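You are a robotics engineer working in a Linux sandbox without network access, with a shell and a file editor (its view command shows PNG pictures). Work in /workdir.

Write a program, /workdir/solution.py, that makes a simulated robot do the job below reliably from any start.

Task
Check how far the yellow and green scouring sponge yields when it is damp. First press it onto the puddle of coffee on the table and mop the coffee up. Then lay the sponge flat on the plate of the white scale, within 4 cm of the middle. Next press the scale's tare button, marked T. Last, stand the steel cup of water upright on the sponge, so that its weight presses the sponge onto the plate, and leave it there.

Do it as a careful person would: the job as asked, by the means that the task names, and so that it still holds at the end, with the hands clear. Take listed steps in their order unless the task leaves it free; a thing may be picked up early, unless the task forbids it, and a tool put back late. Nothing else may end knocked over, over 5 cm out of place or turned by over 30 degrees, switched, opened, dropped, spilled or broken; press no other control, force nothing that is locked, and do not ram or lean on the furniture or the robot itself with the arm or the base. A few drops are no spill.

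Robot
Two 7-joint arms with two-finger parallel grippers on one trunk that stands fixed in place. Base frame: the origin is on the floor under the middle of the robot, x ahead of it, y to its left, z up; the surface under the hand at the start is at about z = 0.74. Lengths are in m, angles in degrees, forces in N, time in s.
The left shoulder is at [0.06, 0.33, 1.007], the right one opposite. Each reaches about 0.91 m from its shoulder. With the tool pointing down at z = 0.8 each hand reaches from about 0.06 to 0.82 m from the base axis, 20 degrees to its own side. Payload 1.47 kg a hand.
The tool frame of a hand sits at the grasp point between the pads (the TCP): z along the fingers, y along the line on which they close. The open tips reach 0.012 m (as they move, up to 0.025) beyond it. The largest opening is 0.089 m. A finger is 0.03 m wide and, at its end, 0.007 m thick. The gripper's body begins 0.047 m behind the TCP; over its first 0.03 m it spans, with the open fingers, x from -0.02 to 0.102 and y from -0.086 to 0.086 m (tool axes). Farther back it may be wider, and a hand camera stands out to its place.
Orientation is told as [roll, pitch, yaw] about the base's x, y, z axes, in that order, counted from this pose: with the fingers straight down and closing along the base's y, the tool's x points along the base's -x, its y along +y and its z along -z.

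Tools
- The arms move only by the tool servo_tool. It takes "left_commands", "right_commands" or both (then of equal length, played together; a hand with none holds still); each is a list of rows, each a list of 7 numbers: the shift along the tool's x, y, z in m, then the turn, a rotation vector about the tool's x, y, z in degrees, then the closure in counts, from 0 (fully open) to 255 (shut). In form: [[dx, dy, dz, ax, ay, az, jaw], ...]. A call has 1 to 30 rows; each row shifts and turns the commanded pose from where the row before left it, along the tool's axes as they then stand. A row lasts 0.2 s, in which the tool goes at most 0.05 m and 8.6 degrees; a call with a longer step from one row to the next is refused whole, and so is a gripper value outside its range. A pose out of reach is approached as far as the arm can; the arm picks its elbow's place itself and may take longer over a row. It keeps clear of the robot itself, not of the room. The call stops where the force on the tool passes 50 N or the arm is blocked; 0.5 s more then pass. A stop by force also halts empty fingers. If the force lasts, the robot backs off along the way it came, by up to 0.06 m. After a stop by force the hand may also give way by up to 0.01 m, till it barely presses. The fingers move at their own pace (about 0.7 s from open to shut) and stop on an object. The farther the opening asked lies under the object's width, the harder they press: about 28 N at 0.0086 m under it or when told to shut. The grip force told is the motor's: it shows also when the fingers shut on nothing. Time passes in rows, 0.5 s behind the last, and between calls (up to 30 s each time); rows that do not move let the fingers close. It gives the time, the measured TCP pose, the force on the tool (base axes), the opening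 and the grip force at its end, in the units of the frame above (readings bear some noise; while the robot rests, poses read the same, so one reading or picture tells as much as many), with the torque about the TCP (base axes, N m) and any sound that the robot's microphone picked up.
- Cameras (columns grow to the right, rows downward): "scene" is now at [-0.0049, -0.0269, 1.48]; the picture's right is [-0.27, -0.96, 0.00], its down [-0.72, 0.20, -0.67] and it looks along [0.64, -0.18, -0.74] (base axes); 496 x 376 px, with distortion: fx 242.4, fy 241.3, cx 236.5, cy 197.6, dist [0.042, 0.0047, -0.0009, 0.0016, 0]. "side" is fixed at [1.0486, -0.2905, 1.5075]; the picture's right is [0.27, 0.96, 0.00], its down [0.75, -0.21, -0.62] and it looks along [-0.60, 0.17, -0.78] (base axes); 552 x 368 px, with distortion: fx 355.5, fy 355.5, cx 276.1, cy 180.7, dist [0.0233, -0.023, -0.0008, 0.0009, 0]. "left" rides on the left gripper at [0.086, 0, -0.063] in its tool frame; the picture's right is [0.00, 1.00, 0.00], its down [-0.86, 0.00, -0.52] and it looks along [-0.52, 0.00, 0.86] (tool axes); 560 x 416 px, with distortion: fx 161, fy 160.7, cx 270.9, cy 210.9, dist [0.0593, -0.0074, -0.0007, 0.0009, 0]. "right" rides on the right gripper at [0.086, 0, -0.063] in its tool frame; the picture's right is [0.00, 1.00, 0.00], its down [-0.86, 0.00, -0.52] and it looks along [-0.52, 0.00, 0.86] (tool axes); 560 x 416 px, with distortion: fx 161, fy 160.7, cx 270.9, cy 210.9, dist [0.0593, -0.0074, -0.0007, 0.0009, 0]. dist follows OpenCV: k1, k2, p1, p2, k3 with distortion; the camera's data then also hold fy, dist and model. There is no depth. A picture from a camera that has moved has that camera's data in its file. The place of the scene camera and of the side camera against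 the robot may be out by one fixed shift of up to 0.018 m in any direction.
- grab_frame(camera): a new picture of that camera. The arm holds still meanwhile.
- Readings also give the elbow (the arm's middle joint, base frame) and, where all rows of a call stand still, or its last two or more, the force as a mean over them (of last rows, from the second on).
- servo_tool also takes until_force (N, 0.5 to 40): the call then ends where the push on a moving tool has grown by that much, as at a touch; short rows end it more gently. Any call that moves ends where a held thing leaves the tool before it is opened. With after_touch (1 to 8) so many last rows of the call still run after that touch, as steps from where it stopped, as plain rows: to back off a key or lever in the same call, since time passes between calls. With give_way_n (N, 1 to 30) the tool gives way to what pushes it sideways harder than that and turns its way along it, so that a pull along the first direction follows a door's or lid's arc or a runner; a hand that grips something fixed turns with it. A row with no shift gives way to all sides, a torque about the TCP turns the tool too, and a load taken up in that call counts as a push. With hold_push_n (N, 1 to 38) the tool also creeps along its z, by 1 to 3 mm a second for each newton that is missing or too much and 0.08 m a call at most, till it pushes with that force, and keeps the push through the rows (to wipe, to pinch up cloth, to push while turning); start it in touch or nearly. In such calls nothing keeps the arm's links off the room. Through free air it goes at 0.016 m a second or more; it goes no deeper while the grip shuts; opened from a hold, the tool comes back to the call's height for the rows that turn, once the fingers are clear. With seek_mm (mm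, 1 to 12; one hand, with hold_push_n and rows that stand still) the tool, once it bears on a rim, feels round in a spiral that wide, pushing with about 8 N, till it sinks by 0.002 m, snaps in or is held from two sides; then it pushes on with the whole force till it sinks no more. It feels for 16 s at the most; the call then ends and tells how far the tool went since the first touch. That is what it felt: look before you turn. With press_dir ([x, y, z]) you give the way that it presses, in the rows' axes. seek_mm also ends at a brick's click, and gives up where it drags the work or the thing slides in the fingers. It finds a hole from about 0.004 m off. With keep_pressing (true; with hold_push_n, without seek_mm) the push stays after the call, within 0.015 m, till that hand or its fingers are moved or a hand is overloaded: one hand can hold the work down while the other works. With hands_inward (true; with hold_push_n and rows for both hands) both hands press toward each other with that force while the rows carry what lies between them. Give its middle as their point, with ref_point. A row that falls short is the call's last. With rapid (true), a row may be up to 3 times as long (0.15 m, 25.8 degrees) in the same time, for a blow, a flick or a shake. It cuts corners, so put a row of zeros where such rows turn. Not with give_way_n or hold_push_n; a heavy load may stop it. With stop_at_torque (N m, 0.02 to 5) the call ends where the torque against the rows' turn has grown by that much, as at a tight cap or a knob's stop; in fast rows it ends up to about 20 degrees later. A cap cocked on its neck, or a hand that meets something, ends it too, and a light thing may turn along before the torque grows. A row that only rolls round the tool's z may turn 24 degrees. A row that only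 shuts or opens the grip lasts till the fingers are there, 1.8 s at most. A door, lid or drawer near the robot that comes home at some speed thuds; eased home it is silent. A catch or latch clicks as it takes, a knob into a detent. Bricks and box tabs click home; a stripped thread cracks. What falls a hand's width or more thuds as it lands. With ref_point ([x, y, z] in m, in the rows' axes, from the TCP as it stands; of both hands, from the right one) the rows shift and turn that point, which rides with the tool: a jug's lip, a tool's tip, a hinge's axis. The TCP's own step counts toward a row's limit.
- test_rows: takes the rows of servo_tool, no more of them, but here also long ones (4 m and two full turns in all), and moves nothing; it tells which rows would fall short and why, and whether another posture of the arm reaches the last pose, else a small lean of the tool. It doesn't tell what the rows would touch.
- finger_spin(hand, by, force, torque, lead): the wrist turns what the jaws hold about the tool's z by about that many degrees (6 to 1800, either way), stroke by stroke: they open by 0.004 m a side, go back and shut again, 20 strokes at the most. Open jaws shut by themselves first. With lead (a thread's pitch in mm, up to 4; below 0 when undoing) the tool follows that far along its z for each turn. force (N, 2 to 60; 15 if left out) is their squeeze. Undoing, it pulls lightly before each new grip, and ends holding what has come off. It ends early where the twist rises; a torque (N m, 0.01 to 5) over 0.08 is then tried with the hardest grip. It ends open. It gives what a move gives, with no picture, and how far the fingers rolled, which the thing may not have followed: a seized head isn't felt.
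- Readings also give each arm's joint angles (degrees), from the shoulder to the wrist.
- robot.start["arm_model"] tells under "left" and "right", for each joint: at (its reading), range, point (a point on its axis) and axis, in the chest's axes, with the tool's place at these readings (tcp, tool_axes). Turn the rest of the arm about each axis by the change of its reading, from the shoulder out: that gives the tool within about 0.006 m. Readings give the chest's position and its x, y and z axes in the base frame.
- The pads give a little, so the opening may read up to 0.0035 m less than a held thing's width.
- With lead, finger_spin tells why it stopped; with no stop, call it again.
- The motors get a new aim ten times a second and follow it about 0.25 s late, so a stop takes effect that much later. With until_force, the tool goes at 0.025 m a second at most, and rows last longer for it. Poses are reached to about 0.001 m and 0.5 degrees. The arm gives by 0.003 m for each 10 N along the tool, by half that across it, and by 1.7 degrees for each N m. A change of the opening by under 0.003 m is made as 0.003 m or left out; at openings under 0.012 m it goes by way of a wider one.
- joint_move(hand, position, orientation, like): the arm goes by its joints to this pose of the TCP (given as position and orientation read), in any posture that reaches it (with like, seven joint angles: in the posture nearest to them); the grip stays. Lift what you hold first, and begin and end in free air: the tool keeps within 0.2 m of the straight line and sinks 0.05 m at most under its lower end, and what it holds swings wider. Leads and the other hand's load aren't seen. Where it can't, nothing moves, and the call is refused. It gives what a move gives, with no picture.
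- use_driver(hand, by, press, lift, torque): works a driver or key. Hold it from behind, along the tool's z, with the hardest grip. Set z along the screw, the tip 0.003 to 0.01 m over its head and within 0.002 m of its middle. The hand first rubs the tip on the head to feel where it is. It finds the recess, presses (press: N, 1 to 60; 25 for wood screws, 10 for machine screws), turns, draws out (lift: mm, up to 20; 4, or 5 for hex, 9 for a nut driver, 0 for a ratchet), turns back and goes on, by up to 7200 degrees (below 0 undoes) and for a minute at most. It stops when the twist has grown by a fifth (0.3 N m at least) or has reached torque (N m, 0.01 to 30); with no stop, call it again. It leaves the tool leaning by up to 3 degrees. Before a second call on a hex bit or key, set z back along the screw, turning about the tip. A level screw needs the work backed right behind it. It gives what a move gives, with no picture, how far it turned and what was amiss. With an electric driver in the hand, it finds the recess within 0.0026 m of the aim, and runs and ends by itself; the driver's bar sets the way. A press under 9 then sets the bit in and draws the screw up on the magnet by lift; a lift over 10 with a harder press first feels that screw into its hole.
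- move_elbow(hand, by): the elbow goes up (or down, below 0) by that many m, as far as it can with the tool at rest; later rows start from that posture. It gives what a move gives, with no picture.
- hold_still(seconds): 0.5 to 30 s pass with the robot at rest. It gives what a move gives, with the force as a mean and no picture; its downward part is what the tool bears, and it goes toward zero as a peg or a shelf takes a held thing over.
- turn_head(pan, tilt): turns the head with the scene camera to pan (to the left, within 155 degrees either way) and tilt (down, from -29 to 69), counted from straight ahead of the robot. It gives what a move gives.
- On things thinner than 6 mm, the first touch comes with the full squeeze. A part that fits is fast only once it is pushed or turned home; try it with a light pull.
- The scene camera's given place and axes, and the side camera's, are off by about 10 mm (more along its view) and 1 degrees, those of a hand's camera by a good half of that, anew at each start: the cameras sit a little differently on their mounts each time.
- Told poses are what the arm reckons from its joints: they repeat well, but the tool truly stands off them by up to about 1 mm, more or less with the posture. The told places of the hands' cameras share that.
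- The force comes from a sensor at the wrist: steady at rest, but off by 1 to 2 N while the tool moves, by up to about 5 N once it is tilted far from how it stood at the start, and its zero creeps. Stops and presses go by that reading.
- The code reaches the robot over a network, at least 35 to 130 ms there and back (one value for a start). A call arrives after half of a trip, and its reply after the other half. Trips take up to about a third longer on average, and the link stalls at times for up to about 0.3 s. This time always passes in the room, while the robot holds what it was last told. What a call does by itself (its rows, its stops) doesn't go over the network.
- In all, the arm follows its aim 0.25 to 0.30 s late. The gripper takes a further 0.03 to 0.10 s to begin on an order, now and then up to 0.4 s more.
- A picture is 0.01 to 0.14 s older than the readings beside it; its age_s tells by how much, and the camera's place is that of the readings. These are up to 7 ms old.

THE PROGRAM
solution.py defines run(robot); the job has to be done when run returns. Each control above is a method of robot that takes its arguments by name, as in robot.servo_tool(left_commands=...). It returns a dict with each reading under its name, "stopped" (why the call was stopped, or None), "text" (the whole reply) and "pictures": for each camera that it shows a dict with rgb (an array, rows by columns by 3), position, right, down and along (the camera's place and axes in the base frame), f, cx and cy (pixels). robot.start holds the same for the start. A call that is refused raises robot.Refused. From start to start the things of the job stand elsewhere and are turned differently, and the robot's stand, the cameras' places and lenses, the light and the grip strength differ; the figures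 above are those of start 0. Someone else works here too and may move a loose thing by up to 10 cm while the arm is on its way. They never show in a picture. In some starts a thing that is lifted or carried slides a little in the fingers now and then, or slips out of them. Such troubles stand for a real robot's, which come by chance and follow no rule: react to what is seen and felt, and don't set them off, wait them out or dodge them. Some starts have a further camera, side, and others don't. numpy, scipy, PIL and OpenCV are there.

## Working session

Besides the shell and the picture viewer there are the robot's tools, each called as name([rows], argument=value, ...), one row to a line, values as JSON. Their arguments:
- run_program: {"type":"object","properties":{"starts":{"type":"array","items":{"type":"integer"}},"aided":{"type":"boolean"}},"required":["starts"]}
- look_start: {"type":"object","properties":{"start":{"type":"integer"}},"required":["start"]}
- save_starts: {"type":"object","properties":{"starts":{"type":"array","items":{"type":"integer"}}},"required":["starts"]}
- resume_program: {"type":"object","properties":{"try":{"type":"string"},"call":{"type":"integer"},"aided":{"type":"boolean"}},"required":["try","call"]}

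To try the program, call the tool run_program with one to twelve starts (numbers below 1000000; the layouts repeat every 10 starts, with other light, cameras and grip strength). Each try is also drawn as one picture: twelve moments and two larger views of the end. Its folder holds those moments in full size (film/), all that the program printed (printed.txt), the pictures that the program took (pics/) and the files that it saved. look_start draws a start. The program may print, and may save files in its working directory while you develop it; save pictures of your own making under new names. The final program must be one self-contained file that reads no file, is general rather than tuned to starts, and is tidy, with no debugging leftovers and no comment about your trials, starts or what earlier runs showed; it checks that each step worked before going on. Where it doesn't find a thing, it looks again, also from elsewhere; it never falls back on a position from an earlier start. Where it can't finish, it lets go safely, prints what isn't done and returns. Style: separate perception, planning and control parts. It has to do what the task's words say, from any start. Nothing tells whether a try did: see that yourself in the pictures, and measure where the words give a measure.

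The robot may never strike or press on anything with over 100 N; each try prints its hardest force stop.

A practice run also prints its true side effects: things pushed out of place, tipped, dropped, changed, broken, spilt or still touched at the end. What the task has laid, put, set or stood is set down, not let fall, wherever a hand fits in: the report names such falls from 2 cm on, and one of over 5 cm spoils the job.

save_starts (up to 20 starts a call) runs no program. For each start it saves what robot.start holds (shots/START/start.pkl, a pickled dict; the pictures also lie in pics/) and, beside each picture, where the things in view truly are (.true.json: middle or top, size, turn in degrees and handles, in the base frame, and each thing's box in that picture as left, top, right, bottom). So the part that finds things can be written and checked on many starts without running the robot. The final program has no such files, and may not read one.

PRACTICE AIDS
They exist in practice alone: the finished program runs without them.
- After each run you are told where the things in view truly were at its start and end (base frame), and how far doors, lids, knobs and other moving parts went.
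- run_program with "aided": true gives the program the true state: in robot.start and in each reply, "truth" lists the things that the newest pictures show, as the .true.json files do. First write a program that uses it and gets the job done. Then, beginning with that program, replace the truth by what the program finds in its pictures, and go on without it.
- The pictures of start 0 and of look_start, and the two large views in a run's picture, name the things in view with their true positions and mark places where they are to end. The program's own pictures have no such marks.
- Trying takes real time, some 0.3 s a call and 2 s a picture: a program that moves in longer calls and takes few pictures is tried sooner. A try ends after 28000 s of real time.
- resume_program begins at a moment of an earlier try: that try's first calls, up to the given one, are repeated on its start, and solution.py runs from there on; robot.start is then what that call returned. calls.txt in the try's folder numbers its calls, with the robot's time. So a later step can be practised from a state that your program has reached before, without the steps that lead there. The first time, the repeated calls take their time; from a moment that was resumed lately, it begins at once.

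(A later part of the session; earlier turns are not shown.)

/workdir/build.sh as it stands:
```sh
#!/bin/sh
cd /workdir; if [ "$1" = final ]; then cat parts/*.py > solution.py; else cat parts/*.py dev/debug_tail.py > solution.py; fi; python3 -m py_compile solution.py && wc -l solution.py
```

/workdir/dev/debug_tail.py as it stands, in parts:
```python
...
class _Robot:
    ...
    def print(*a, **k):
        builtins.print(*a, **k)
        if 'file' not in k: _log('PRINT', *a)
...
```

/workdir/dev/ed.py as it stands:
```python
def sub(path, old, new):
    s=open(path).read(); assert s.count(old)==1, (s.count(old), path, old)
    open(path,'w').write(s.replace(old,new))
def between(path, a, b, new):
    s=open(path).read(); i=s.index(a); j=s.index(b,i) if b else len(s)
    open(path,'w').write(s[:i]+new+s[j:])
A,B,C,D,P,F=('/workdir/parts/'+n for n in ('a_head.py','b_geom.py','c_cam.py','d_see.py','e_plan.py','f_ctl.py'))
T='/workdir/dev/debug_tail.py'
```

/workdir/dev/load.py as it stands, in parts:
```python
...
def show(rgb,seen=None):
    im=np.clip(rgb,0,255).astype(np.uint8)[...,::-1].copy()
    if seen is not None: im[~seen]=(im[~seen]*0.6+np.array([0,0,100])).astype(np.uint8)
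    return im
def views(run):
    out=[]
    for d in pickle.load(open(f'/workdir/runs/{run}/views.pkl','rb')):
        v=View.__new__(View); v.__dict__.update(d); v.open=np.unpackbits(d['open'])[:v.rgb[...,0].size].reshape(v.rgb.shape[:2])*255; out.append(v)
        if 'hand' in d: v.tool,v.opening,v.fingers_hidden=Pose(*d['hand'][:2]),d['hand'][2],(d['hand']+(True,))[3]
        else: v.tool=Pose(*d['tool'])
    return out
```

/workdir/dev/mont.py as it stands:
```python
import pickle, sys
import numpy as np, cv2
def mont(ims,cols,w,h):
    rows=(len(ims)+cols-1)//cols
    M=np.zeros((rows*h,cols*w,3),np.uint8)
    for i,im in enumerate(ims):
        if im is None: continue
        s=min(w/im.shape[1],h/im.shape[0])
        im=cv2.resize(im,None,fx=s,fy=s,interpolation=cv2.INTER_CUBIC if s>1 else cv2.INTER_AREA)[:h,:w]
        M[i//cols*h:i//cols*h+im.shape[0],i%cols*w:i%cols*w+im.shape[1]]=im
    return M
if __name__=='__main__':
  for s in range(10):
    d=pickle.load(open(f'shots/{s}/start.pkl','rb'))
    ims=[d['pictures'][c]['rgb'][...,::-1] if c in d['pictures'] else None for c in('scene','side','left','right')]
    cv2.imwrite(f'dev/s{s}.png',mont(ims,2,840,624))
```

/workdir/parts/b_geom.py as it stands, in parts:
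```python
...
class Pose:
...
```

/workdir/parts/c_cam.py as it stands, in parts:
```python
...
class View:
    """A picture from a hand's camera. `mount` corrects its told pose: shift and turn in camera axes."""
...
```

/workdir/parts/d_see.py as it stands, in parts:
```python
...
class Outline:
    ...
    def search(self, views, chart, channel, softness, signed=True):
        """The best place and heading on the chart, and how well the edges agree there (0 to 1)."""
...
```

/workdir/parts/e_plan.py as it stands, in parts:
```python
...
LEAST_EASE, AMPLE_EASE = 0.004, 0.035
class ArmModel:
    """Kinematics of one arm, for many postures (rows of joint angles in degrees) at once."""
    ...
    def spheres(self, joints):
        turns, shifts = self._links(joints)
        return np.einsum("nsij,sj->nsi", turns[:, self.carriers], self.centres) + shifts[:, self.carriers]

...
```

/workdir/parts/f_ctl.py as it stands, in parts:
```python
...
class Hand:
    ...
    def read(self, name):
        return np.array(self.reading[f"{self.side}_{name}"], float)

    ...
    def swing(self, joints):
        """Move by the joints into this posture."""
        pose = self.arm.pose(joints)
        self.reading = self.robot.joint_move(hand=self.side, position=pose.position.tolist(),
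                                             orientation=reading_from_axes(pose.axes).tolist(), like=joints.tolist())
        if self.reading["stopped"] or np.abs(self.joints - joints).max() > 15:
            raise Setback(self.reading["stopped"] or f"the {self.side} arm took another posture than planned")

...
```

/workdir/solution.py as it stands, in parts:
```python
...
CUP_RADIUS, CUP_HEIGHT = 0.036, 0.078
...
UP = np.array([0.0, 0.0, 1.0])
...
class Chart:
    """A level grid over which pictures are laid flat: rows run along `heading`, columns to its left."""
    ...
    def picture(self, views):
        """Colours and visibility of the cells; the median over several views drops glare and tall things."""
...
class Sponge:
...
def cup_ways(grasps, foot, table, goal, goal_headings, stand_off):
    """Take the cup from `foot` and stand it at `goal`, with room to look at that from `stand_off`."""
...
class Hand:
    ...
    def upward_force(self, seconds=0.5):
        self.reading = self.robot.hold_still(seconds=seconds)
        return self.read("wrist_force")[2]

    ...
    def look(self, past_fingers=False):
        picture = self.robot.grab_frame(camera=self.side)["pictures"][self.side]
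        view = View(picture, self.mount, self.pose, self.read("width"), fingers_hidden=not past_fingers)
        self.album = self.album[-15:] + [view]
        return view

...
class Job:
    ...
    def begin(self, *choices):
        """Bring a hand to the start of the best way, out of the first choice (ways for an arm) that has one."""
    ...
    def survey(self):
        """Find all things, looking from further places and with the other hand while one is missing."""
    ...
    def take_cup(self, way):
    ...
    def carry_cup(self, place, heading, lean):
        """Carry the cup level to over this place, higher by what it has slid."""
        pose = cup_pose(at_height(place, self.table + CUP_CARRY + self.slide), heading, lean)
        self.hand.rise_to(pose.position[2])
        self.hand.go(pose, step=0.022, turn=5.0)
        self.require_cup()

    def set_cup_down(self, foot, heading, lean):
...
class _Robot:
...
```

View /workdir/dev/v.png

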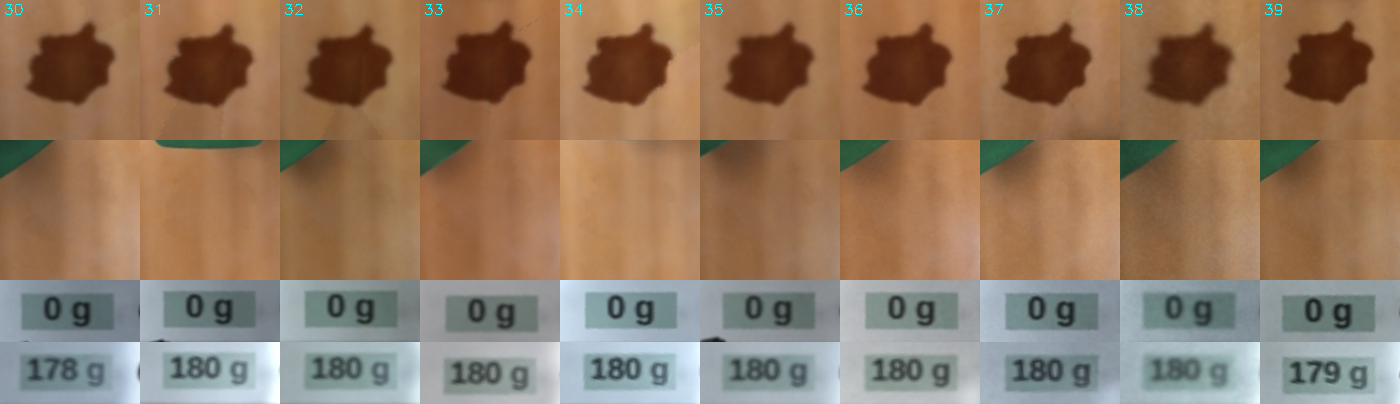

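```bash
cd /workdir/dev && cat > t22.py <<'EOF'
from load import *
import re,ast
st=pickle.load(open('../shots/0/start.pkl','rb'))
arm=ArmModel(st['arm_model']['right'],np.array(st['chest position']),np.array(st['chest axes']))
out=[]
for p in sorted(glob.glob('../runs/01[1-5]_*/log.txt')):
    L=open(p).read().split('\n')
    for i,l in enumerate(L):
        if l.startswith('     way ('):
            plan=np.array(ast.literal_eval(l[9:])[2]); js=[]
            for m in L[i+1:]:
                if ' joint ' in m and 'swing/swing r' in m: js.append(m)
                else: break
            if js:
                q=np.array(ast.literal_eval(re.search(r' q (\[[^]]*\])',js[-1]).group(1)),float)
                S=arm.spheres(np.array([plan,q])); out.append((np.abs(q-plan).max(),np.linalg.norm(S[0]-S[1],axis=1).max(),p.split('/')[2],plan,q))
out.sort(key=lambda o:-o[0]); print(len(out))
for o in out[:10]: print(*[round(x,3) if isinstance(x,float) else x for x in o])
print(max(o[1] for o in out))
EOF
python3 t22.py; cat ends.py; dev=1; sed -n '/take_cup/,$p' ../runs/015_start30/log.txt | sed -e 's/ q \[[^]]*\]//' | cut -c1-170; ls ../runs/015_start30/film
```

```text
120
66.0 0.436 013_start7 [ 37.  36. -20.  94.  -6.  19.  30.] [  5. -30.   0. 120.   0.  70.   0.]
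16.0 0.012 015_start39 [ 33.  -1.  14. 147.  25.  -0. -24.] [ 48.  -2.  -2. 147.  19.   0. -20.]
14.0 0.016 011_start2 [  22.   -1.   -1.  135.   47.   51. -113.] [  35.   -2.  -15.  135.   46.   50. -112.]
14.0 0.009 013_start2 [  22.   -1.   -1.  135.   47.   51. -113.] [  35.   -1.  -15.  135.   46.   51. -113.]
13.0 0.001 015_start32 [  21.   -1.   -1.  134.   47.   51. -113.] [  34.   -1.  -14.  134.   47.   51. -113.]
12.0 0.01 014_start13 [ 60.  -1. -19. 140.  58.  18. -80.] [ 48.  -1.  -7. 139.  58.  19. -81.]
11.0 0.005 015_start33 [ 29.   2.   5. 134.  54.  34. -96.] [ 40.   2.  -6. 134.  54.  35. -97.]
10.0 0.008 012_start22 [  22.   -1.   -1.  135.   47.   51. -113.] [  32.   -1.  -11.  134.   46.   51. -112.]
10.0 0.002 013_start3 [ 29.   2.   6. 133.  54.  34. -96.] [ 39.   2.  -4. 133.  54.  34. -96.]
10.0 0.009 014_start12 [  22.   -1.   -1.  135.   47.   50. -112.] [  32.   -2.  -11.  135.   47.   50. -112.]
0.43616772408049076
from load import *
ims=[]
for p in sorted(glob.glob(f'../runs/{sys.argv[1]}_*')):
    run=p.split('/')[-1]; V=views(run); s=int(run.split('start')[1])%10; off=np.array([0.05*(s in(6,7)),-0.05*(s==5),0])
    log=open(p+'/log.txt').read().split('\n')
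    idx=lambda pat:[int(l.split()[2]) for l in log if ' look ' in l and pat in l]
    c=Chart(np.array([0.574,0.032,0.74])+off,0.14,0.14,0.001)
    row=[show(*c.picture(V[:5])),show(*c.picture([V[idx('mop/look_past')[-1]]]))]
    d=Chart(np.array([0.694,-0.09,0.758])+off,0.04,0.09,0.0005)
    z=[show(d.picture([V[i]])[0][::-1,::-1]) for i in (idx('tare/shows_zero')[-1],idx('confirm_cup/shows_zero')[-1])]
    im=np.vstack([cv2.resize(r,(140,140)) for r in row]+[cv2.resize(x,(140,62)) for x in z]); cv2.putText(im,run[9:],(3,14),0,0.5,(255,255,0),1); ims.append(im)
cv2.imwrite('v.png',np.hstack(ims))
59 servo take_cup/sink_onto/go r t 105.6 p [0.8034, -0.2996, 0.8648] o [0.0, 35.3, 135.0] F [1.3, 0.8, -1.0] w 0.0888 g 0.1 
60 look 15 sink_onto/grasp_by_sight/look
     fit_rim -> 0.850 [0.8009, -0.2979, 0.826]
     find_cup -> [0.8009, -0.2979, 0.826]
61 servo take_cup/sink_onto/go r t 109.1 p [0.8033, -0.2996, 0.804] o [0.0, 35.2, 135.0] F [1.2, 0.5, -1.3] w 0.0888 g 0.2 
62 look 16 sink_onto/grasp_by_sight/look
     fit_rim -> 0.931 [0.8009, -0.2985, 0.826]
     find_cup -> [0.8009, -0.2985, 0.826]
63 servo stand_cup/take_cup/set_opening r t 110.1 p [0.8029, -0.3, 0.8039] o [0.2, 34.9, 135.1] F [1.3, 0.8, -1.4] w 0.0748 g 0.1 
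64 servo stand_cup/take_cup/set_opening r t 111.1 p [0.8031, -0.2998, 0.8041] o [0.0, 34.9, 135.0] F [1.6, 1.1, -1.2] w 0.0732 g 26.9 
65 servo stand_cup/take_cup/go r t 113.7 p [0.8031, -0.3015, 0.8811] o [0.2, 34.9, 135.1] F [1.4, 0.5, -3.3] w 0.0732 g 27.0 
66 look 17 take_cup/look_past_cup/look
     measure_slide -> -0.002
67 servo stand_cup/carry_cup/go r t 116.4 p [0.7747, -0.0837, 0.8805] o [0.1, 35.1, 168.3] F [1.6, -0.2, -2.7] w 0.0721 g 26.7 
68 look 18 stand_cup/look_past_cup/look
     measure_slide -> -0.002
     sponge_in_place -> True
69 servo set_cup_down/carry_cup/go r t 117.4 p [0.7957, -0.0875, 0.8816] o [-0.1, 35.1, 168.2] F [1.2, 0.1, -2.6] w 0.0721 g 27.2 
70 hold_ set_cup_down/touch_down/upward_force r t 118.5 p [0.796, -0.0881, 0.8818] o [0.0, 35.1, 168.2] F [1.4, -0.2, -2.6] w 0.0721 g 26.8 
71 servo stand_cup/set_cup_down/touch_down r t 123.5 p [0.797, -0.0882, 0.8449] o [0.0, 35.1, 168.2] F [1.1, -0.1, -0.4] w 0.0721 g 27.4 stopped in row 22 (right hand): t
72 hold_ set_cup_down/touch_down/upward_force r t 124.6 p [0.7969, -0.0882, 0.845] o [0.0, 35.1, 168.2] F [1.3, 0.0, -0.5] w 0.0721 g 27.3 
73 servo set_cup_down/let_go/set_opening r t 125.6 p [0.7972, -0.0883, 0.8441] o [0.0, 35.1, 168.2] F [1.5, 0.0, -0.8] w 0.0765 g 0.0 
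74 servo set_cup_down/let_go/set_opening r t 126.5 p [0.7971, -0.0883, 0.845] o [-0.1, 35.1, 168.2] F [1.5, 0.0, -0.7] w 0.0888 g 0.0 
75 servo stand_cup/set_cup_down/go r t 128.7 p [0.7968, -0.0886, 0.9062] o [-0.1, 35.1, 168.2] F [1.4, -0.1, -0.8] w 0.0888 g 0.0 
76 servo work/confirm_cup/go r t 130.0 p [0.7629, -0.0812, 0.9271] o [-0.1, 35.1, 168.2] F [1.3, 0.4, -0.8] w 0.0888 g 0.0 
77 look 19 work/confirm_cup/look
     fit_rim -> 0.686 [0.7939, -0.0897, 0.868]
     find_cup -> [0.7939, -0.0897, 0.868]
78 look 20 confirm_cup/shows_zero/look
     count_digits -> 3
79 servo stand_clear/back_off/rise_to r t 131.3 p [0.7628, -0.0814, 0.96] o [-0.1, 35.1, 168.2] F [1.4, 0.1, -1.3] w 0.0888 g 0.0 
80 joint run/stand_clear/swing r t 133.1 p [0.4888, -0.041, 1.1177] o [0.0, 29.0, -146.2] F [0.7, -0.6, 0.3] w 0.0888 g 0.0 
PRINT All done.
00_0s.png
01_12s.png
02_26s.png
03_37s.png
04_53s.png
05_65s.png
06_76s.png
07_88s.png
08_99s.png
09_111s.png
10_125s.png
11_133s.png
```

```bash
cd /workdir/dev && cat > e9.py <<'EOF'
from ed import *
sub(F,'''        if self.reading["stopped"] or np.abs(self.joints - joints).max() > 15:
''','''        planned, reached = self.arm.spheres(np.array([joints, self.joints]))
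        if self.reading["stopped"] or np.linalg.norm(reached - planned, axis=1).max() > AMPLE_EASE:
''')
EOF
python3 e9.py; cat > t23.py <<'EOF'
from load import *
ims=[]
for run in ('015_start30','015_start39','015_start31'):
    V=views(run); log=open(f'../runs/{run}/log.txt').read().split('\n'); idx=lambda pat:[int(l.split()[2]) for l in log if ' look ' in l and pat in l]
    for i in (idx('take_cup/look_past_cup')[0],idx('stand_cup/look_past_cup')[0],idx('confirm_cup/shows_zero')[0]):
        ims.append(show(V[i].rgb)[60:380,90:470])
cv2.imwrite('v.png',mont(ims,3,475,400))
EOF
python3 t23.py; python3 - <<'EOF'
from PIL import Image
print(Image.open('/workdir/runs/015_start30/film/11_133s.png').size)
EOF
```

```text
(640, 400)
```

View /workdir/dev/v.png

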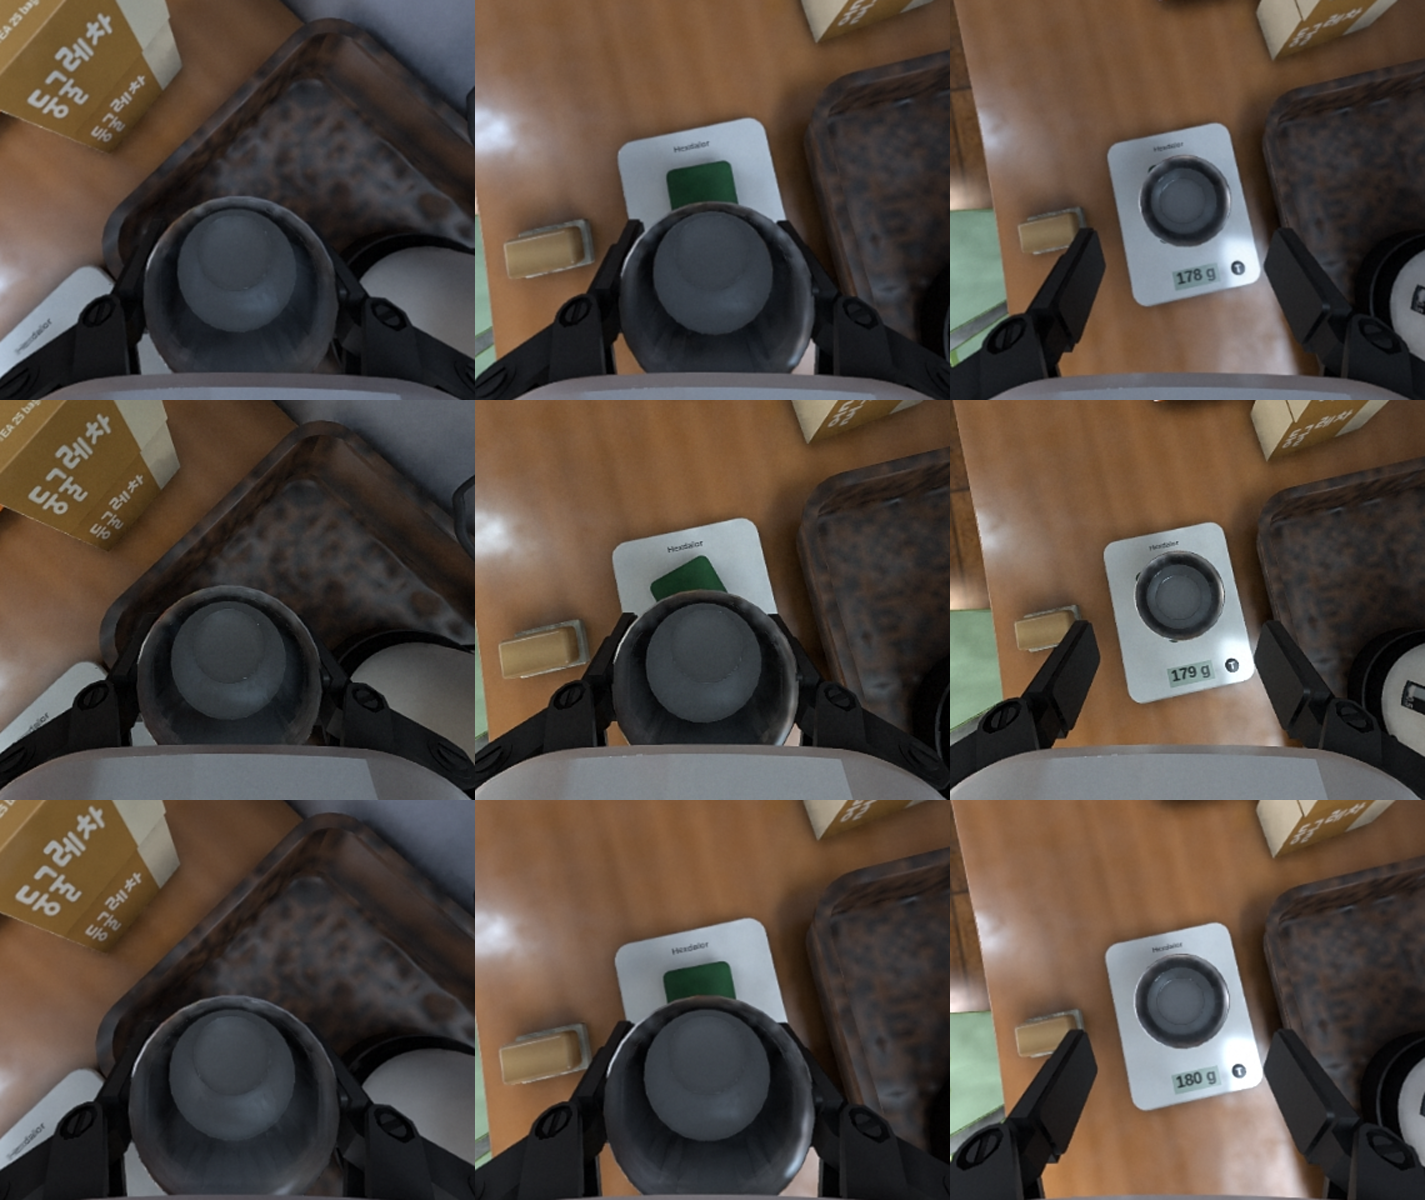

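```bash
cd /workdir/dev && python3 - <<'EOF'
import cv2,numpy as np
ims=[cv2.resize(cv2.imread(f'../runs/015_start{s}/film.png')[660:820,920:1120],None,fx=2.5,fy=2.5,interpolation=cv2.INTER_CUBIC) for s in (30,39)]
cv2.imwrite('v.png',np.hstack(ims))
EOF
```

```text
(no output)
```

View /workdir/dev/v.png

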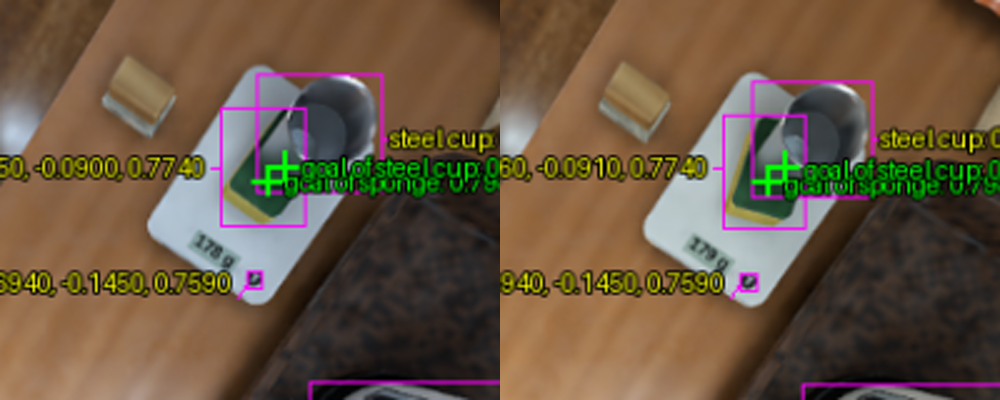

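```bash
cd /workdir && tail -3 runs/015_start30/calls.txt | cut -c1-150; ./build.sh && python3 - <<'EOF'
import pickle
st=pickle.load(open('/workdir/shots/0/start.pkl','rb'))
open('/workdir/solution.py','a').write(f'''
_ARM = {st['arm_model']!r}
def run(robot):
    r = _Robot(robot); r.start = dict(robot.start); r.start.setdefault('arm_model', _ARM)
    job = Job(r); job.coffee = np.zeros((1, 3)); job.mopped = job.sponge_set = job.tared = job.cup_set = True
    job.sponge = Sponge(np.array([0.795, -0.09, 0.79]), -2.0)
    job.survey(); hand = job.hand
    way = job.begin(lambda arm: cup_ways([(-12, 35)], job.rim - CUP_HEIGHT * UP, job.table, job.sponge.top, (-12,), 0.0))
    def shot(name):
        d = Chart(job.scale.display, 0.04, 0.09, 0.0005); cv2.imwrite(name + '.png', d.picture([hand.look(past_fingers=True)])[0][::-1, ::-1, ::-1])
    shot('d0')
    for n in (1, 2):
        job.take_cup(way); job.carry_cup(job.sponge.top + [-0.02, 0.09, 0], -12, 35); hand.upward_force(2); shot(f'd{{2*n-1}}')
        job.set_cup_down(job.sponge.top, -12, 35); hand.upward_force(2); shot(f'd{{2*n}}')
''')
EOF
python3 -m py_compile solution.py
```

```text
78 130.2 s grab_frame
79 131.3 s servo_tool
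80 133.1 s joint_move
1480 solution.py
```

resume_program(try="015_start30", call=80)

```text
start 30: the program ran to its end; ended at 207 s after 55 calls; force stops 0; side effects: none; picture: runs/016_start30/film.png
truly, at the start (base frame, m): sponge middle [0.443, -0.099, 0.756]; packing scale pan top [0.798, -0.09, 0.758], turned -90.0 degrees; packing scale tare button middle [0.694, -0.145, 0.759], slid to -0.0 (shut 0.0, open 0.002); steel cup middle [0.8, -0.3, 0.787], turned -90.0 degrees; white kettle lid middle [0.603, -0.37, 0.963], turned to -0.0 degrees (shut 0.0, open 82.0); white kettle middle [0.577, -0.36, 0.862], turned 160.0 degrees; white kettle switch middle [0.588, -0.261, 0.786], turned to 0.0 degrees (shut 0.0, open 14.0); kettle base middle [0.607, -0.371, 0.759], turned 160.0 degrees; wicker tray middle [0.67, -0.365, 0.767], turned -90.0 degrees; kettle base cord middle [0.698, -0.498, 0.824]; kettle base plug middle [0.75, -0.538, 0.93], turned -180.0 degrees
truly, at the end (base frame, m): sponge middle [0.795, -0.09, 0.774]; packing scale pan top [0.798, -0.09, 0.758], turned -90.0 degrees; packing scale tare button middle [0.694, -0.145, 0.759], slid to -0.0 (shut 0.0, open 0.002); steel cup middle [0.796, -0.09, 0.829], turned -63.0 degrees; packing scale middle [0.78, -0.09, 0.749], turned -90.0 degrees; polishing pad middle [0.79, 0.08, 0.757], turned -90.0 degrees; white kettle switch middle [0.588, -0.261, 0.786], turned to 0.0 degrees (shut 0.0, open 14.0); root tea box middle [1.008, -0.33, 0.837], turned -83.0 degrees; wicker tray middle [0.67, -0.365, 0.767], turned -90.0 degrees; white kettle lid middle [0.603, -0.37, 0.963], turned to -0.0 degrees (shut 0.0, open 82.0); root tea box middle [1.011, -0.328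, 0.772], turned -83.0 degrees; white kettle middle [0.577, -0.36, 0.862], turned 160.0 degrees; kettle base middle [0.607, -0.371, 0.759], turned 160.0 degrees; mild noodle pack middle [1.148, -0.182, 0.758], turned -91.0 degrees; kettle base cord middle [0.698, -0.498, 0.824]; kettle base plug middle [0.75, -0.538, 0.93], turned -180.0 degrees
truly, parts that move: packing scale tare button slides from 0 (shut) to 2 (open) mm: -0 at the start, -0 to 1.5 on the way, -0 at the end; white kettle lid turns from 0 (shut) to 82 (open) degrees: -0 at the start, -0 to -0 on the way, -0 at the end; white kettle switch turns from 0 (shut) to 14 (open) degrees: 0 at the start, 0 to 0 on the way, 0 at the end
[ WARN:0@583.117] global loadsave.cpp:1063 imwrite_ Unsupported depth image for selected encoder is fallbacked to CV_8U.
```

```bash
cd /workdir/dev && python3 - <<'EOF'
import cv2,numpy as np
cv2.imwrite('v.png',np.hstack([cv2.imread(f'../runs/016_start30/d{i}.png') for i in range(5)]))
EOF
cd .. && ./build.sh final
```

```text
1428 solution.py
```

View /workdir/dev/v.png

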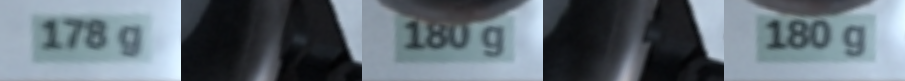

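run_program(starts=[140,251,362,473,584,695,706,817,928,1039])

```text
start 140: the program ran to its end; ended at 134 s after 80 calls; force stops 0; side effects: none; picture: runs/017_start140/film.png
truly, at the start (base frame, m): sponge middle [0.443, -0.099, 0.756]; packing scale pan top [0.798, -0.09, 0.758], turned -90.0 degrees; packing scale tare button middle [0.694, -0.145, 0.759], slid to -0.0 (shut 0.0, open 0.002); steel cup middle [0.8, -0.3, 0.787], turned -90.0 degrees; white kettle lid middle [0.603, -0.371, 0.963], turned to -0.0 degrees (shut 0.0, open 82.0); white kettle middle [0.577, -0.361, 0.862], turned 160.0 degrees; white kettle switch middle [0.588, -0.262, 0.786], turned to 0.0 degrees (shut 0.0, open 14.0); kettle base middle [0.607, -0.371, 0.759], turned 160.0 degrees; wicker tray middle [0.67, -0.365, 0.767], turned -90.0 degrees; kettle base cord middle [0.698, -0.499, 0.824]; kettle base plug middle [0.75, -0.538, 0.93], turned 180.0 degrees
truly, at the end (base frame, m): sponge middle [0.797, -0.092, 0.774]; packing scale pan top [0.798, -0.09, 0.758], turned -90.0 degrees; packing scale tare button middle [0.694, -0.145, 0.759], slid to -0.0 (shut 0.0, open 0.002); steel cup middle [0.797, -0.093, 0.829], turned -42.0 degrees; white kettle lid middle [0.603, -0.371, 0.963], turned to -0.0 degrees (shut 0.0, open 82.0); white kettle switch middle [0.588, -0.262, 0.786], turned to 0.0 degrees (shut 0.0, open 14.0); white kettle middle [0.577, -0.361, 0.862], turned 160.0 degrees
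truly, parts that move: packing scale tare button slides from 0 (shut) to 2 (open) mm: -0 at the start, -0 to 1.4 on the way, -0 at the end; white kettle lid turns from 0 (shut) to 82 (open) degrees: -0 at the start, -0 to -0 on the way, -0 at the end; white kettle switch turns from 0 (shut) to 14 (open) degrees: 0 at the start, 0 to 0 on the way, 0 at the end
All done.

start 251: the program ran to its end; ended at 141 s after 81 calls; force stops 0; side effects: none; picture: runs/017_start251/film.png
truly, at the start (base frame, m): sponge middle [0.6, -0.117, 0.756]; packing scale pan top [0.798, -0.09, 0.758], turned -90.0 degrees; packing scale tare button middle [0.694, -0.145, 0.759], slid to -0.0 (shut 0.0, open 0.002); steel cup middle [0.8, -0.3, 0.787], turned -90.0 degrees; white kettle lid middle [0.603, -0.37, 0.963], turned to -0.0 degrees (shut 0.0, open 82.0); white kettle middle [0.577, -0.36, 0.862], turned 160.0 degrees; kettle base middle [0.607, -0.371, 0.759], turned 160.0 degrees; white kettle switch middle [0.588, -0.261, 0.786], turned to 0.0 degrees (shut 0.0, open 14.0); kettle base cord middle [0.698, -0.498, 0.824]; wicker tray middle [0.67, -0.365, 0.767], turned -90.0 degrees; kettle base plug middle [0.75, -0.538, 0.93], turned -180.0 degrees; polishing pad middle [0.79, 0.08, 0.757], turned -90.0 degrees
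truly, at the end (base frame, m): sponge middle [0.797, -0.092, 0.774]; packing scale pan top [0.798, -0.09, 0.758], turned -90.0 degrees; packing scale tare button middle [0.694, -0.145, 0.759], slid to -0.0 (shut 0.0, open 0.002); steel cup middle [0.795, -0.094, 0.829], turned -58.0 degrees; white kettle lid middle [0.603, -0.37, 0.963], turned to -0.0 degrees (shut 0.0, open 82.0); white kettle switch middle [0.588, -0.261, 0.786], turned to 0.0 degrees (shut 0.0, open 14.0); white kettle middle [0.577, -0.36, 0.862], turned 160.0 degrees
truly, parts that move: packing scale tare button slides from 0 (shut) to 2 (open) mm: -0 at the start, -0 to 1.4 on the way, -0 at the end; white kettle lid turns from 0 (shut) to 82 (open) degrees: -0 at the start, -0 to -0 on the way, -0 at the end; white kettle switch turns from 0 (shut) to 14 (open) degrees: 0 at the start, 0 to 0 on the way, 0 at the end
All done.

start 362: the program ran to its end; ended at 135 s after 80 calls; force stops 0; side effects: none; picture: runs/017_start362/film.png
truly, at the start (base frame, m): sponge middle [0.429, -0.076, 0.756]; packing scale pan top [0.798, -0.09, 0.758], turned -90.0 degrees; packing scale tare button middle [0.694, -0.145, 0.759], slid to -0.0 (shut 0.0, open 0.002); steel cup middle [0.8, -0.3, 0.787], turned -90.0 degrees; white kettle lid middle [0.603, -0.371, 0.963], turned to -0.0 degrees (shut 0.0, open 82.0); white kettle middle [0.577, -0.361, 0.862], turned 160.0 degrees; white kettle switch middle [0.588, -0.262, 0.786], turned to 0.0 degrees (shut 0.0, open 14.0); kettle base middle [0.607, -0.371, 0.759], turned 160.0 degrees; wicker tray middle [0.67, -0.365, 0.767], turned -90.0 degrees; kettle base cord middle [0.698, -0.499, 0.824]; kettle base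 plug middle [0.75, -0.538, 0.93], turned 180.0 degrees
truly, at the end (base frame, m): sponge middle [0.796, -0.092, 0.774]; packing scale pan top [0.798, -0.09, 0.758], turned -90.0 degrees; packing scale tare button middle [0.694, -0.145, 0.759], slid to -0.0 (shut 0.0, open 0.002); steel cup middle [0.797, -0.091, 0.829], turned -40.0 degrees; white kettle lid middle [0.603, -0.371, 0.963], turned to -0.0 degrees (shut 0.0, open 82.0); white kettle switch middle [0.588, -0.262, 0.786], turned to 0.0 degrees (shut 0.0, open 14.0); white kettle middle [0.577, -0.361, 0.862], turned 160.0 degrees
truly, parts that move: packing scale tare button slides from 0 (shut) to 2 (open) mm: -0 at the start, -0 to 1.4 on the way, -0 at the end; white kettle lid turns from 0 (shut) to 82 (open) degrees: -0 at the start, -0 to -0 on the way, -0 at the end; white kettle switch turns from 0 (shut) to 14 (open) degrees: 0 at the start, 0 to 0 on the way, 0 at the end
All done.

start 473: the program ran to its end; ended at 138 s after 80 calls; force stops 0; side effects: none; picture: runs/017_start473/film.png
truly, at the start (base frame, m): sponge middle [0.437, 0.005, 0.756]; packing scale pan top [0.798, -0.09, 0.758], turned -90.0 degrees; packing scale tare button middle [0.694, -0.145, 0.759], slid to -0.0 (shut 0.0, open 0.002); steel cup middle [0.8, -0.3, 0.787], turned -90.0 degrees; white kettle lid middle [0.603, -0.37, 0.963], turned to -0.0 degrees (shut 0.0, open 82.0); white kettle switch middle [0.588, -0.261, 0.786], turned to 0.0 degrees (shut 0.0, open 14.0); white kettle middle [0.577, -0.36, 0.862], turned 160.0 degrees; kettle base middle [0.607, -0.371, 0.759], turned 160.0 degrees; wicker tray middle [0.67, -0.365, 0.767], turned -90.0 degrees
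truly, at the end (base frame, m): sponge middle [0.794, -0.091, 0.774]; packing scale pan top [0.798, -0.09, 0.758], turned -90.0 degrees; packing scale tare button middle [0.694, -0.145, 0.759], slid to -0.0 (shut 0.0, open 0.002); steel cup middle [0.794, -0.091, 0.829], turned -41.0 degrees; white kettle lid middle [0.603, -0.37, 0.963], turned to -0.0 degrees (shut 0.0, open 82.0); white kettle switch middle [0.588, -0.261, 0.786], turned to 0.0 degrees (shut 0.0, open 14.0); white kettle middle [0.577, -0.36, 0.862], turned 160.0 degrees
truly, parts that move: packing scale tare button slides from 0 (shut) to 2 (open) mm: -0 at the start, -0 to 1.5 on the way, -0 at the end; white kettle lid turns from 0 (shut) to 82 (open) degrees: -0 at the start, -0 to -0 on the way, -0 at the end; white kettle switch turns from 0 (shut) to 14 (open) degrees: 0 at the start, 0 to 0 on the way, 0 at the end
All done.

start 584: the program ran to its end; ended at 181 s after 107 calls; force stops 0; side effects: none; picture: runs/017_start584/film.png
truly, at the start (base frame, m): sponge middle [0.577, -0.147, 0.756]; packing scale pan top [0.798, -0.09, 0.758], turned -90.0 degrees; packing scale tare button middle [0.694, -0.145, 0.759], slid to -0.0 (shut 0.0, open 0.002); steel cup middle [0.8, -0.3, 0.787], turned -90.0 degrees; white kettle lid middle [0.603, -0.37, 0.963], turned to -0.0 degrees (shut 0.0, open 82.0); white kettle middle [0.577, -0.36, 0.862], turned 160.0 degrees; white kettle switch middle [0.588, -0.261, 0.786], turned to 0.0 degrees (shut 0.0, open 14.0); kettle base middle [0.607, -0.371, 0.759], turned 160.0 degrees; wicker tray middle [0.67, -0.365, 0.767], turned -90.0 degrees; kettle base cord middle [0.698, -0.498, 0.824]; kettle base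 plug middle [0.75, -0.538, 0.93], turned -180.0 degrees; polishing pad middle [0.79, 0.08, 0.757], turned -90.0 degrees
truly, at the end (base frame, m): sponge middle [0.798, -0.09, 0.774]; packing scale pan top [0.798, -0.09, 0.758], turned -90.0 degrees; packing scale tare button middle [0.694, -0.145, 0.759], slid to -0.0 (shut 0.0, open 0.002); steel cup middle [0.798, -0.087, 0.829], turned -47.0 degrees; white kettle lid middle [0.603, -0.37, 0.963], turned to -0.0 degrees (shut 0.0, open 82.0); white kettle switch middle [0.588, -0.261, 0.786], turned to 0.0 degrees (shut 0.0, open 14.0); white kettle middle [0.577, -0.36, 0.862], turned 160.0 degrees
truly, parts that move: packing scale tare button slides from 0 (shut) to 2 (open) mm: -0 at the start, -0 to 1.4 on the way, -0 at the end; white kettle lid turns from 0 (shut) to 82 (open) degrees: -0 at the start, -0 to -0 on the way, -0 at the end; white kettle switch turns from 0 (shut) to 14 (open) degrees: 0 at the start, 0 to 0 on the way, 0 at the end
Setback: the cup slid in the fingers and is taken afresh
All done.

start 695: the program ran to its end; ended at 139 s after 80 calls; force stops 0; side effects: none; picture: runs/017_start695/film.png
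truly, at the start (base frame, m): sponge middle [0.538, -0.182, 0.756]; packing scale pan top [0.798, -0.14, 0.758], turned -90.0 degrees; packing scale tare button middle [0.694, -0.195, 0.759], slid to -0.0 (shut 0.0, open 0.002); steel cup middle [0.8, -0.35, 0.787], turned -90.0 degrees; white kettle lid middle [0.603, -0.42, 0.963], turned to -0.0 degrees (shut 0.0, open 82.0); white kettle middle [0.577, -0.41, 0.862], turned 160.0 degrees; white kettle switch middle [0.588, -0.311, 0.786], turned to 0.0 degrees (shut 0.0, open 14.0); kettle base middle [0.607, -0.421, 0.759], turned 160.0 degrees; wicker tray middle [0.67, -0.415, 0.767], turned -90.0 degrees; kettle base cord middle [0.698, -0.548, 0.824]; kettle base plug middle [0.75, -0.588, 0.93], turned -180.0 degrees; polishing pad middle [0.79, 0.03, 0.757], turned -90.0 degrees; packing scale middle [0.78, -0.14, 0.749], turned -90.0 degrees
truly, at the end (base frame, m): sponge middle [0.797, -0.141, 0.774]; packing scale pan top [0.798, -0.14, 0.758], turned -90.0 degrees; packing scale tare button middle [0.694, -0.195, 0.759], slid to -0.0 (shut 0.0, open 0.002); steel cup middle [0.797, -0.141, 0.829], turned -45.0 degrees; white kettle lid middle [0.603, -0.42, 0.963], turned to -0.0 degrees (shut 0.0, open 82.0); white kettle switch middle [0.588, -0.311, 0.786], turned to 0.0 degrees (shut 0.0, open 14.0)
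truly, parts that move: packing scale tare button slides from 0 (shut) to 2 (open) mm: -0 at the start, -0 to 1.4 on the way, -0 at the end; white kettle lid turns from 0 (shut) to 82 (open) degrees: -0 at the start, -0 to -0 on the way, -0 at the end; white kettle switch turns from 0 (shut) to 14 (open) degrees: 0 at the start, 0 to 0 on the way, 0 at the end
All done.

start 706: the program ran to its end; ended at 145 s after 80 calls; force stops 0; side effects: none; picture: runs/017_start706/film.png
truly, at the start (base frame, m): sponge middle [0.557, -0.128, 0.756]; packing scale pan top [0.848, -0.09, 0.758], turned -90.0 degrees; packing scale tare button middle [0.744, -0.145, 0.759], slid to -0.0 (shut 0.0, open 0.002); steel cup middle [0.85, -0.3, 0.787], turned -90.0 degrees; white kettle lid middle [0.653, -0.37, 0.963], turned to -0.0 degrees (shut 0.0, open 82.0); white kettle middle [0.627, -0.36, 0.862], turned 160.0 degrees; white kettle switch middle [0.638, -0.261, 0.786], turned to 0.0 degrees (shut 0.0, open 14.0); kettle base middle [0.657, -0.371, 0.759], turned 160.0 degrees
truly, at the end (base frame, m): sponge middle [0.847, -0.092, 0.774]; packing scale pan top [0.848, -0.09, 0.758], turned -90.0 degrees; packing scale tare button middle [0.744, -0.145, 0.759], slid to -0.0 (shut 0.0, open 0.002); steel cup middle [0.845, -0.094, 0.829], turned -42.0 degrees; white kettle lid middle [0.653, -0.37, 0.963], turned to -0.0 degrees (shut 0.0, open 82.0); white kettle switch middle [0.638, -0.261, 0.786], turned to 0.0 degrees (shut 0.0, open 14.0)
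truly, parts that move: packing scale tare button slides from 0 (shut) to 2 (open) mm: -0 at the start, -0 to 1.6 on the way, -0 at the end; white kettle lid turns from 0 (shut) to 82 (open) degrees: -0 at the start, -0 to -0 on the way, -0 at the end; white kettle switch turns from 0 (shut) to 14 (open) degrees: 0 at the start, 0 to 0 on the way, 0 at the end
All done.

start 817: the program ran to its end; ended at 137 s after 80 calls; force stops 0; side effects: none; picture: runs/017_start817/film.png
truly, at the start (base frame, m): sponge middle [0.748, 0.098, 0.756]; packing scale pan top [0.848, -0.09, 0.758], turned -90.0 degrees; packing scale tare button middle [0.744, -0.145, 0.759], slid to -0.0 (shut 0.0, open 0.002); steel cup middle [0.85, -0.3, 0.787], turned -90.0 degrees; white kettle lid middle [0.653, -0.371, 0.963], turned to -0.0 degrees (shut 0.0, open 82.0); white kettle middle [0.627, -0.361, 0.862], turned 160.0 degrees; white kettle switch middle [0.638, -0.262, 0.786], turned to 0.0 degrees (shut 0.0, open 14.0); kettle base middle [0.657, -0.371, 0.759], turned 160.0 degrees
truly, at the end (base frame, m): sponge middle [0.844, -0.091, 0.774]; packing scale pan top [0.848, -0.09, 0.758], turned -90.0 degrees; packing scale tare button middle [0.744, -0.145, 0.759], slid to -0.0 (shut 0.0, open 0.002); steel cup middle [0.844, -0.096, 0.829], turned -43.0 degrees; white kettle lid middle [0.653, -0.371, 0.963], turned to -0.0 degrees (shut 0.0, open 82.0); white kettle switch middle [0.638, -0.262, 0.786], turned to 0.0 degrees (shut 0.0, open 14.0)
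truly, parts that move: packing scale tare button slides from 0 (shut) to 2 (open) mm: -0 at the start, -0 to 1.5 on the way, -0 at the end; white kettle lid turns from 0 (shut) to 82 (open) degrees: -0 at the start, -0 to -0 on the way, -0 at the end; white kettle switch turns from 0 (shut) to 14 (open) degrees: 0 at the start, 0 to 0 on the way, 0 at the end
All done.

start 928: the program ran to its end; ended at 137 s after 80 calls; force stops 0; side effects: none; picture: runs/017_start928/film.png
truly, at the start (base frame, m): sponge middle [0.443, -0.077, 0.756]; packing scale pan top [0.798, -0.09, 0.758], turned -90.0 degrees; packing scale tare button middle [0.694, -0.145, 0.759], slid to -0.0 (shut 0.0, open 0.002); steel cup middle [0.8, -0.3, 0.787], turned -90.0 degrees; white kettle lid middle [0.603, -0.371, 0.963], turned to -0.0 degrees (shut 0.0, open 82.0); white kettle middle [0.577, -0.361, 0.862], turned 160.0 degrees; white kettle switch middle [0.588, -0.262, 0.786], turned to 0.0 degrees (shut 0.0, open 14.0); kettle base middle [0.607, -0.371, 0.759], turned 160.0 degrees; wicker tray middle [0.67, -0.365, 0.767], turned -90.0 degrees; polishing pad middle [0.79, 0.08, 0.757], turned -90.0 degrees
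truly, at the end (base frame, m): sponge middle [0.795, -0.092, 0.774]; packing scale pan top [0.798, -0.09, 0.758], turned -90.0 degrees; packing scale tare button middle [0.694, -0.145, 0.759], slid to -0.0 (shut 0.0, open 0.002); steel cup middle [0.794, -0.092, 0.829], turned -42.0 degrees; white kettle lid middle [0.603, -0.371, 0.963], turned to -0.0 degrees (shut 0.0, open 82.0); white kettle switch middle [0.588, -0.262, 0.786], turned to 0.0 degrees (shut 0.0, open 14.0); white kettle middle [0.577, -0.361, 0.862], turned 160.0 degrees
truly, parts that move: packing scale tare button slides from 0 (shut) to 2 (open) mm: -0 at the start, -0 to 1.4 on the way, -0 at the end; white kettle lid turns from 0 (shut) to 82 (open) degrees: -0 at the start, -0 to -0 on the way, -0 at the end; white kettle switch turns from 0 (shut) to 14 (open) degrees: 0 at the start, 0 to 0 on the way, 0 at the end
All done.

start 1039: the program ran to its end; ended at 147 s after 80 calls; force stops 0; side effects: none; picture: runs/017_start1039/film.png
truly, at the start (base frame, m): sponge middle [0.429, 0.018, 0.756]; packing scale pan top [0.798, -0.09, 0.758], turned -90.0 degrees; packing scale tare button middle [0.694, -0.145, 0.759], slid to -0.0 (shut 0.0, open 0.002); steel cup middle [0.8, -0.3, 0.787], turned -90.0 degrees; white kettle lid middle [0.601, -0.365, 0.963], turned to -0.0 degrees (shut 0.0, open 82.0); white kettle middle [0.577, -0.35, 0.862], turned 150.0 degrees; white kettle switch middle [0.606, -0.255, 0.786], turned to 0.0 degrees (shut 0.0, open 14.0); kettle base middle [0.607, -0.371, 0.759], turned 160.0 degrees; wicker tray middle [0.67, -0.365, 0.767], turned -90.0 degrees; kettle base cord middle [0.698, -0.498, 0.824]; kettle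 base plug middle [0.75, -0.538, 0.93], turned -180.0 degrees; packing scale middle [0.78, -0.09, 0.749], turned -90.0 degrees; polishing pad middle [0.79, 0.08, 0.757], turned -90.0 degrees
truly, at the end (base frame, m): sponge middle [0.798, -0.091, 0.774]; packing scale pan top [0.798, -0.09, 0.758], turned -90.0 degrees; packing scale tare button middle [0.694, -0.145, 0.759], slid to -0.0 (shut 0.0, open 0.002); steel cup middle [0.799, -0.092, 0.829], turned -41.0 degrees; white kettle lid middle [0.601, -0.365, 0.963], turned to -0.0 degrees (shut 0.0, open 82.0); white kettle switch middle [0.606, -0.255, 0.786], turned to 0.0 degrees (shut 0.0, open 14.0); white kettle middle [0.577, -0.35, 0.862], turned 150.0 degrees
truly, parts that move: packing scale tare button slides from 0 (shut) to 2 (open) mm: -0 at the start, -0 to 1.5 on the way, -0 at the end; white kettle lid turns from 0 (shut) to 82 (open) degrees: -0 at the start, -0 to -0 on the way, -0 at the end; white kettle switch turns from 0 (shut) to 14 (open) degrees: 0 at the start, 0 to 0 on the way, 0 at the end
All done.
```

```bash
cd /workdir/dev && ls ../runs/017_start140/pics | tr '\n' ' ' | cut -c1-900; echo; python3 -c "
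import json,glob
f=sorted(glob.glob('../runs/017_start140/pics/*right.json'))[3]; print(f,json.load(open(f)))"; grep -n grab ../runs/017_start140/calls.txt | awk '{printf "%s ", $1}'
```

```text
000_left.json 000_left.png 000_right.json 000_right.png 000_scene.json 000_scene.png 000_side.json 000_side.png 007_right.json 007_right.png 010_right.json 010_right.png 013_right.json 013_right.png 015_right.json 015_right.png 018_right.json 018_right.png 020_right.json 020_right.png 023_right.json 023_right.png 026_right.json 026_right.png 043_right.json 043_right.png 046_right.json 046_right.png 056_right.json 056_right.png 058_right.json 058_right.png 061_right.json 061_right.png 071_right.json 071_right.png 075_right.json 075_right.png 077_right.json 077_right.png 080_right.json 080_right.png 084_right.json 084_right.png 087_right.json 087_right.png 097_right.json 097_right.png 098_right.json 098_right.png 

../runs/017_start140/pics/013_right.json {'position': [0.6868, -0.0997, 1.1923], 'right': [0.1745, -0.9847, -0.0029], 'down': [-0.9314, -0.1641, -0.3251], 'along': [0.3196, 0.0594, -0.9456], 'f': 161.0, 'cx': 270.9, 'cy': 210.9, 'fy': 160.7, 'dist': [0.0593, -0.0074, -0.0007, 0.0009, 0], 'model': 'radial', 'age_s': 0.027}
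6:6 8:8 10:10 12:12 14:14 16:16 18:18 20:20 33:33 35:35 43:43 45:45 47:47 55:55 58:58 60:60 62:62 66:66 68:68 77:77 78:78 
```

```bash
cd /workdir/dev && cat > ends2.py <<'EOF'
from load import *
import json
ims=[]
for p in sorted(glob.glob(f'../runs/{sys.argv[1]}_*'),key=lambda p:int(p.split('start')[1])):
    run=p.split('/')[-1]; s=int(run.split('start')[1])%10; off=np.array([0.05*(s in(6,7)),-0.05*(s==5),0]); V=[]
    for f in sorted(glob.glob(p+'/pics/*right.json'))[1:]:
        d=json.load(open(f)); d['rgb']=cv2.imread(f[:-4]+'png')[...,::-1]
        V.append(View(d,None,Pose(np.array([0,0,5.0]),np.eye(3)),0.089,False)); V[-1].open[:]=255
    c=Chart(np.array([0.574,0.032,0.74])+off,0.14,0.14,0.001)
    row=[show(*c.picture([V[3]])),show(*c.picture([V[8]]))]
    d=Chart(np.array([0.694,-0.09,0.758])+off,0.04,0.09,0.0005)
    z=[show(d.picture([V[i]])[0][::-1,::-1]) for i in (12,13,-1)]
    e=cv2.imread(p+'/film.png')[670:810,950:1090]
    im=np.vstack([cv2.resize(r,(140,140)) for r in row]+[cv2.resize(x,(140,62)) for x in z]+[e]); cv2.putText(im,run[9:],(3,14),0,0.5,(255,255,0),1); ims.append(im)
cv2.imwrite('v.png',np.hstack(ims))
EOF
python3 ends2.py 017
```

```text
(no output)
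```

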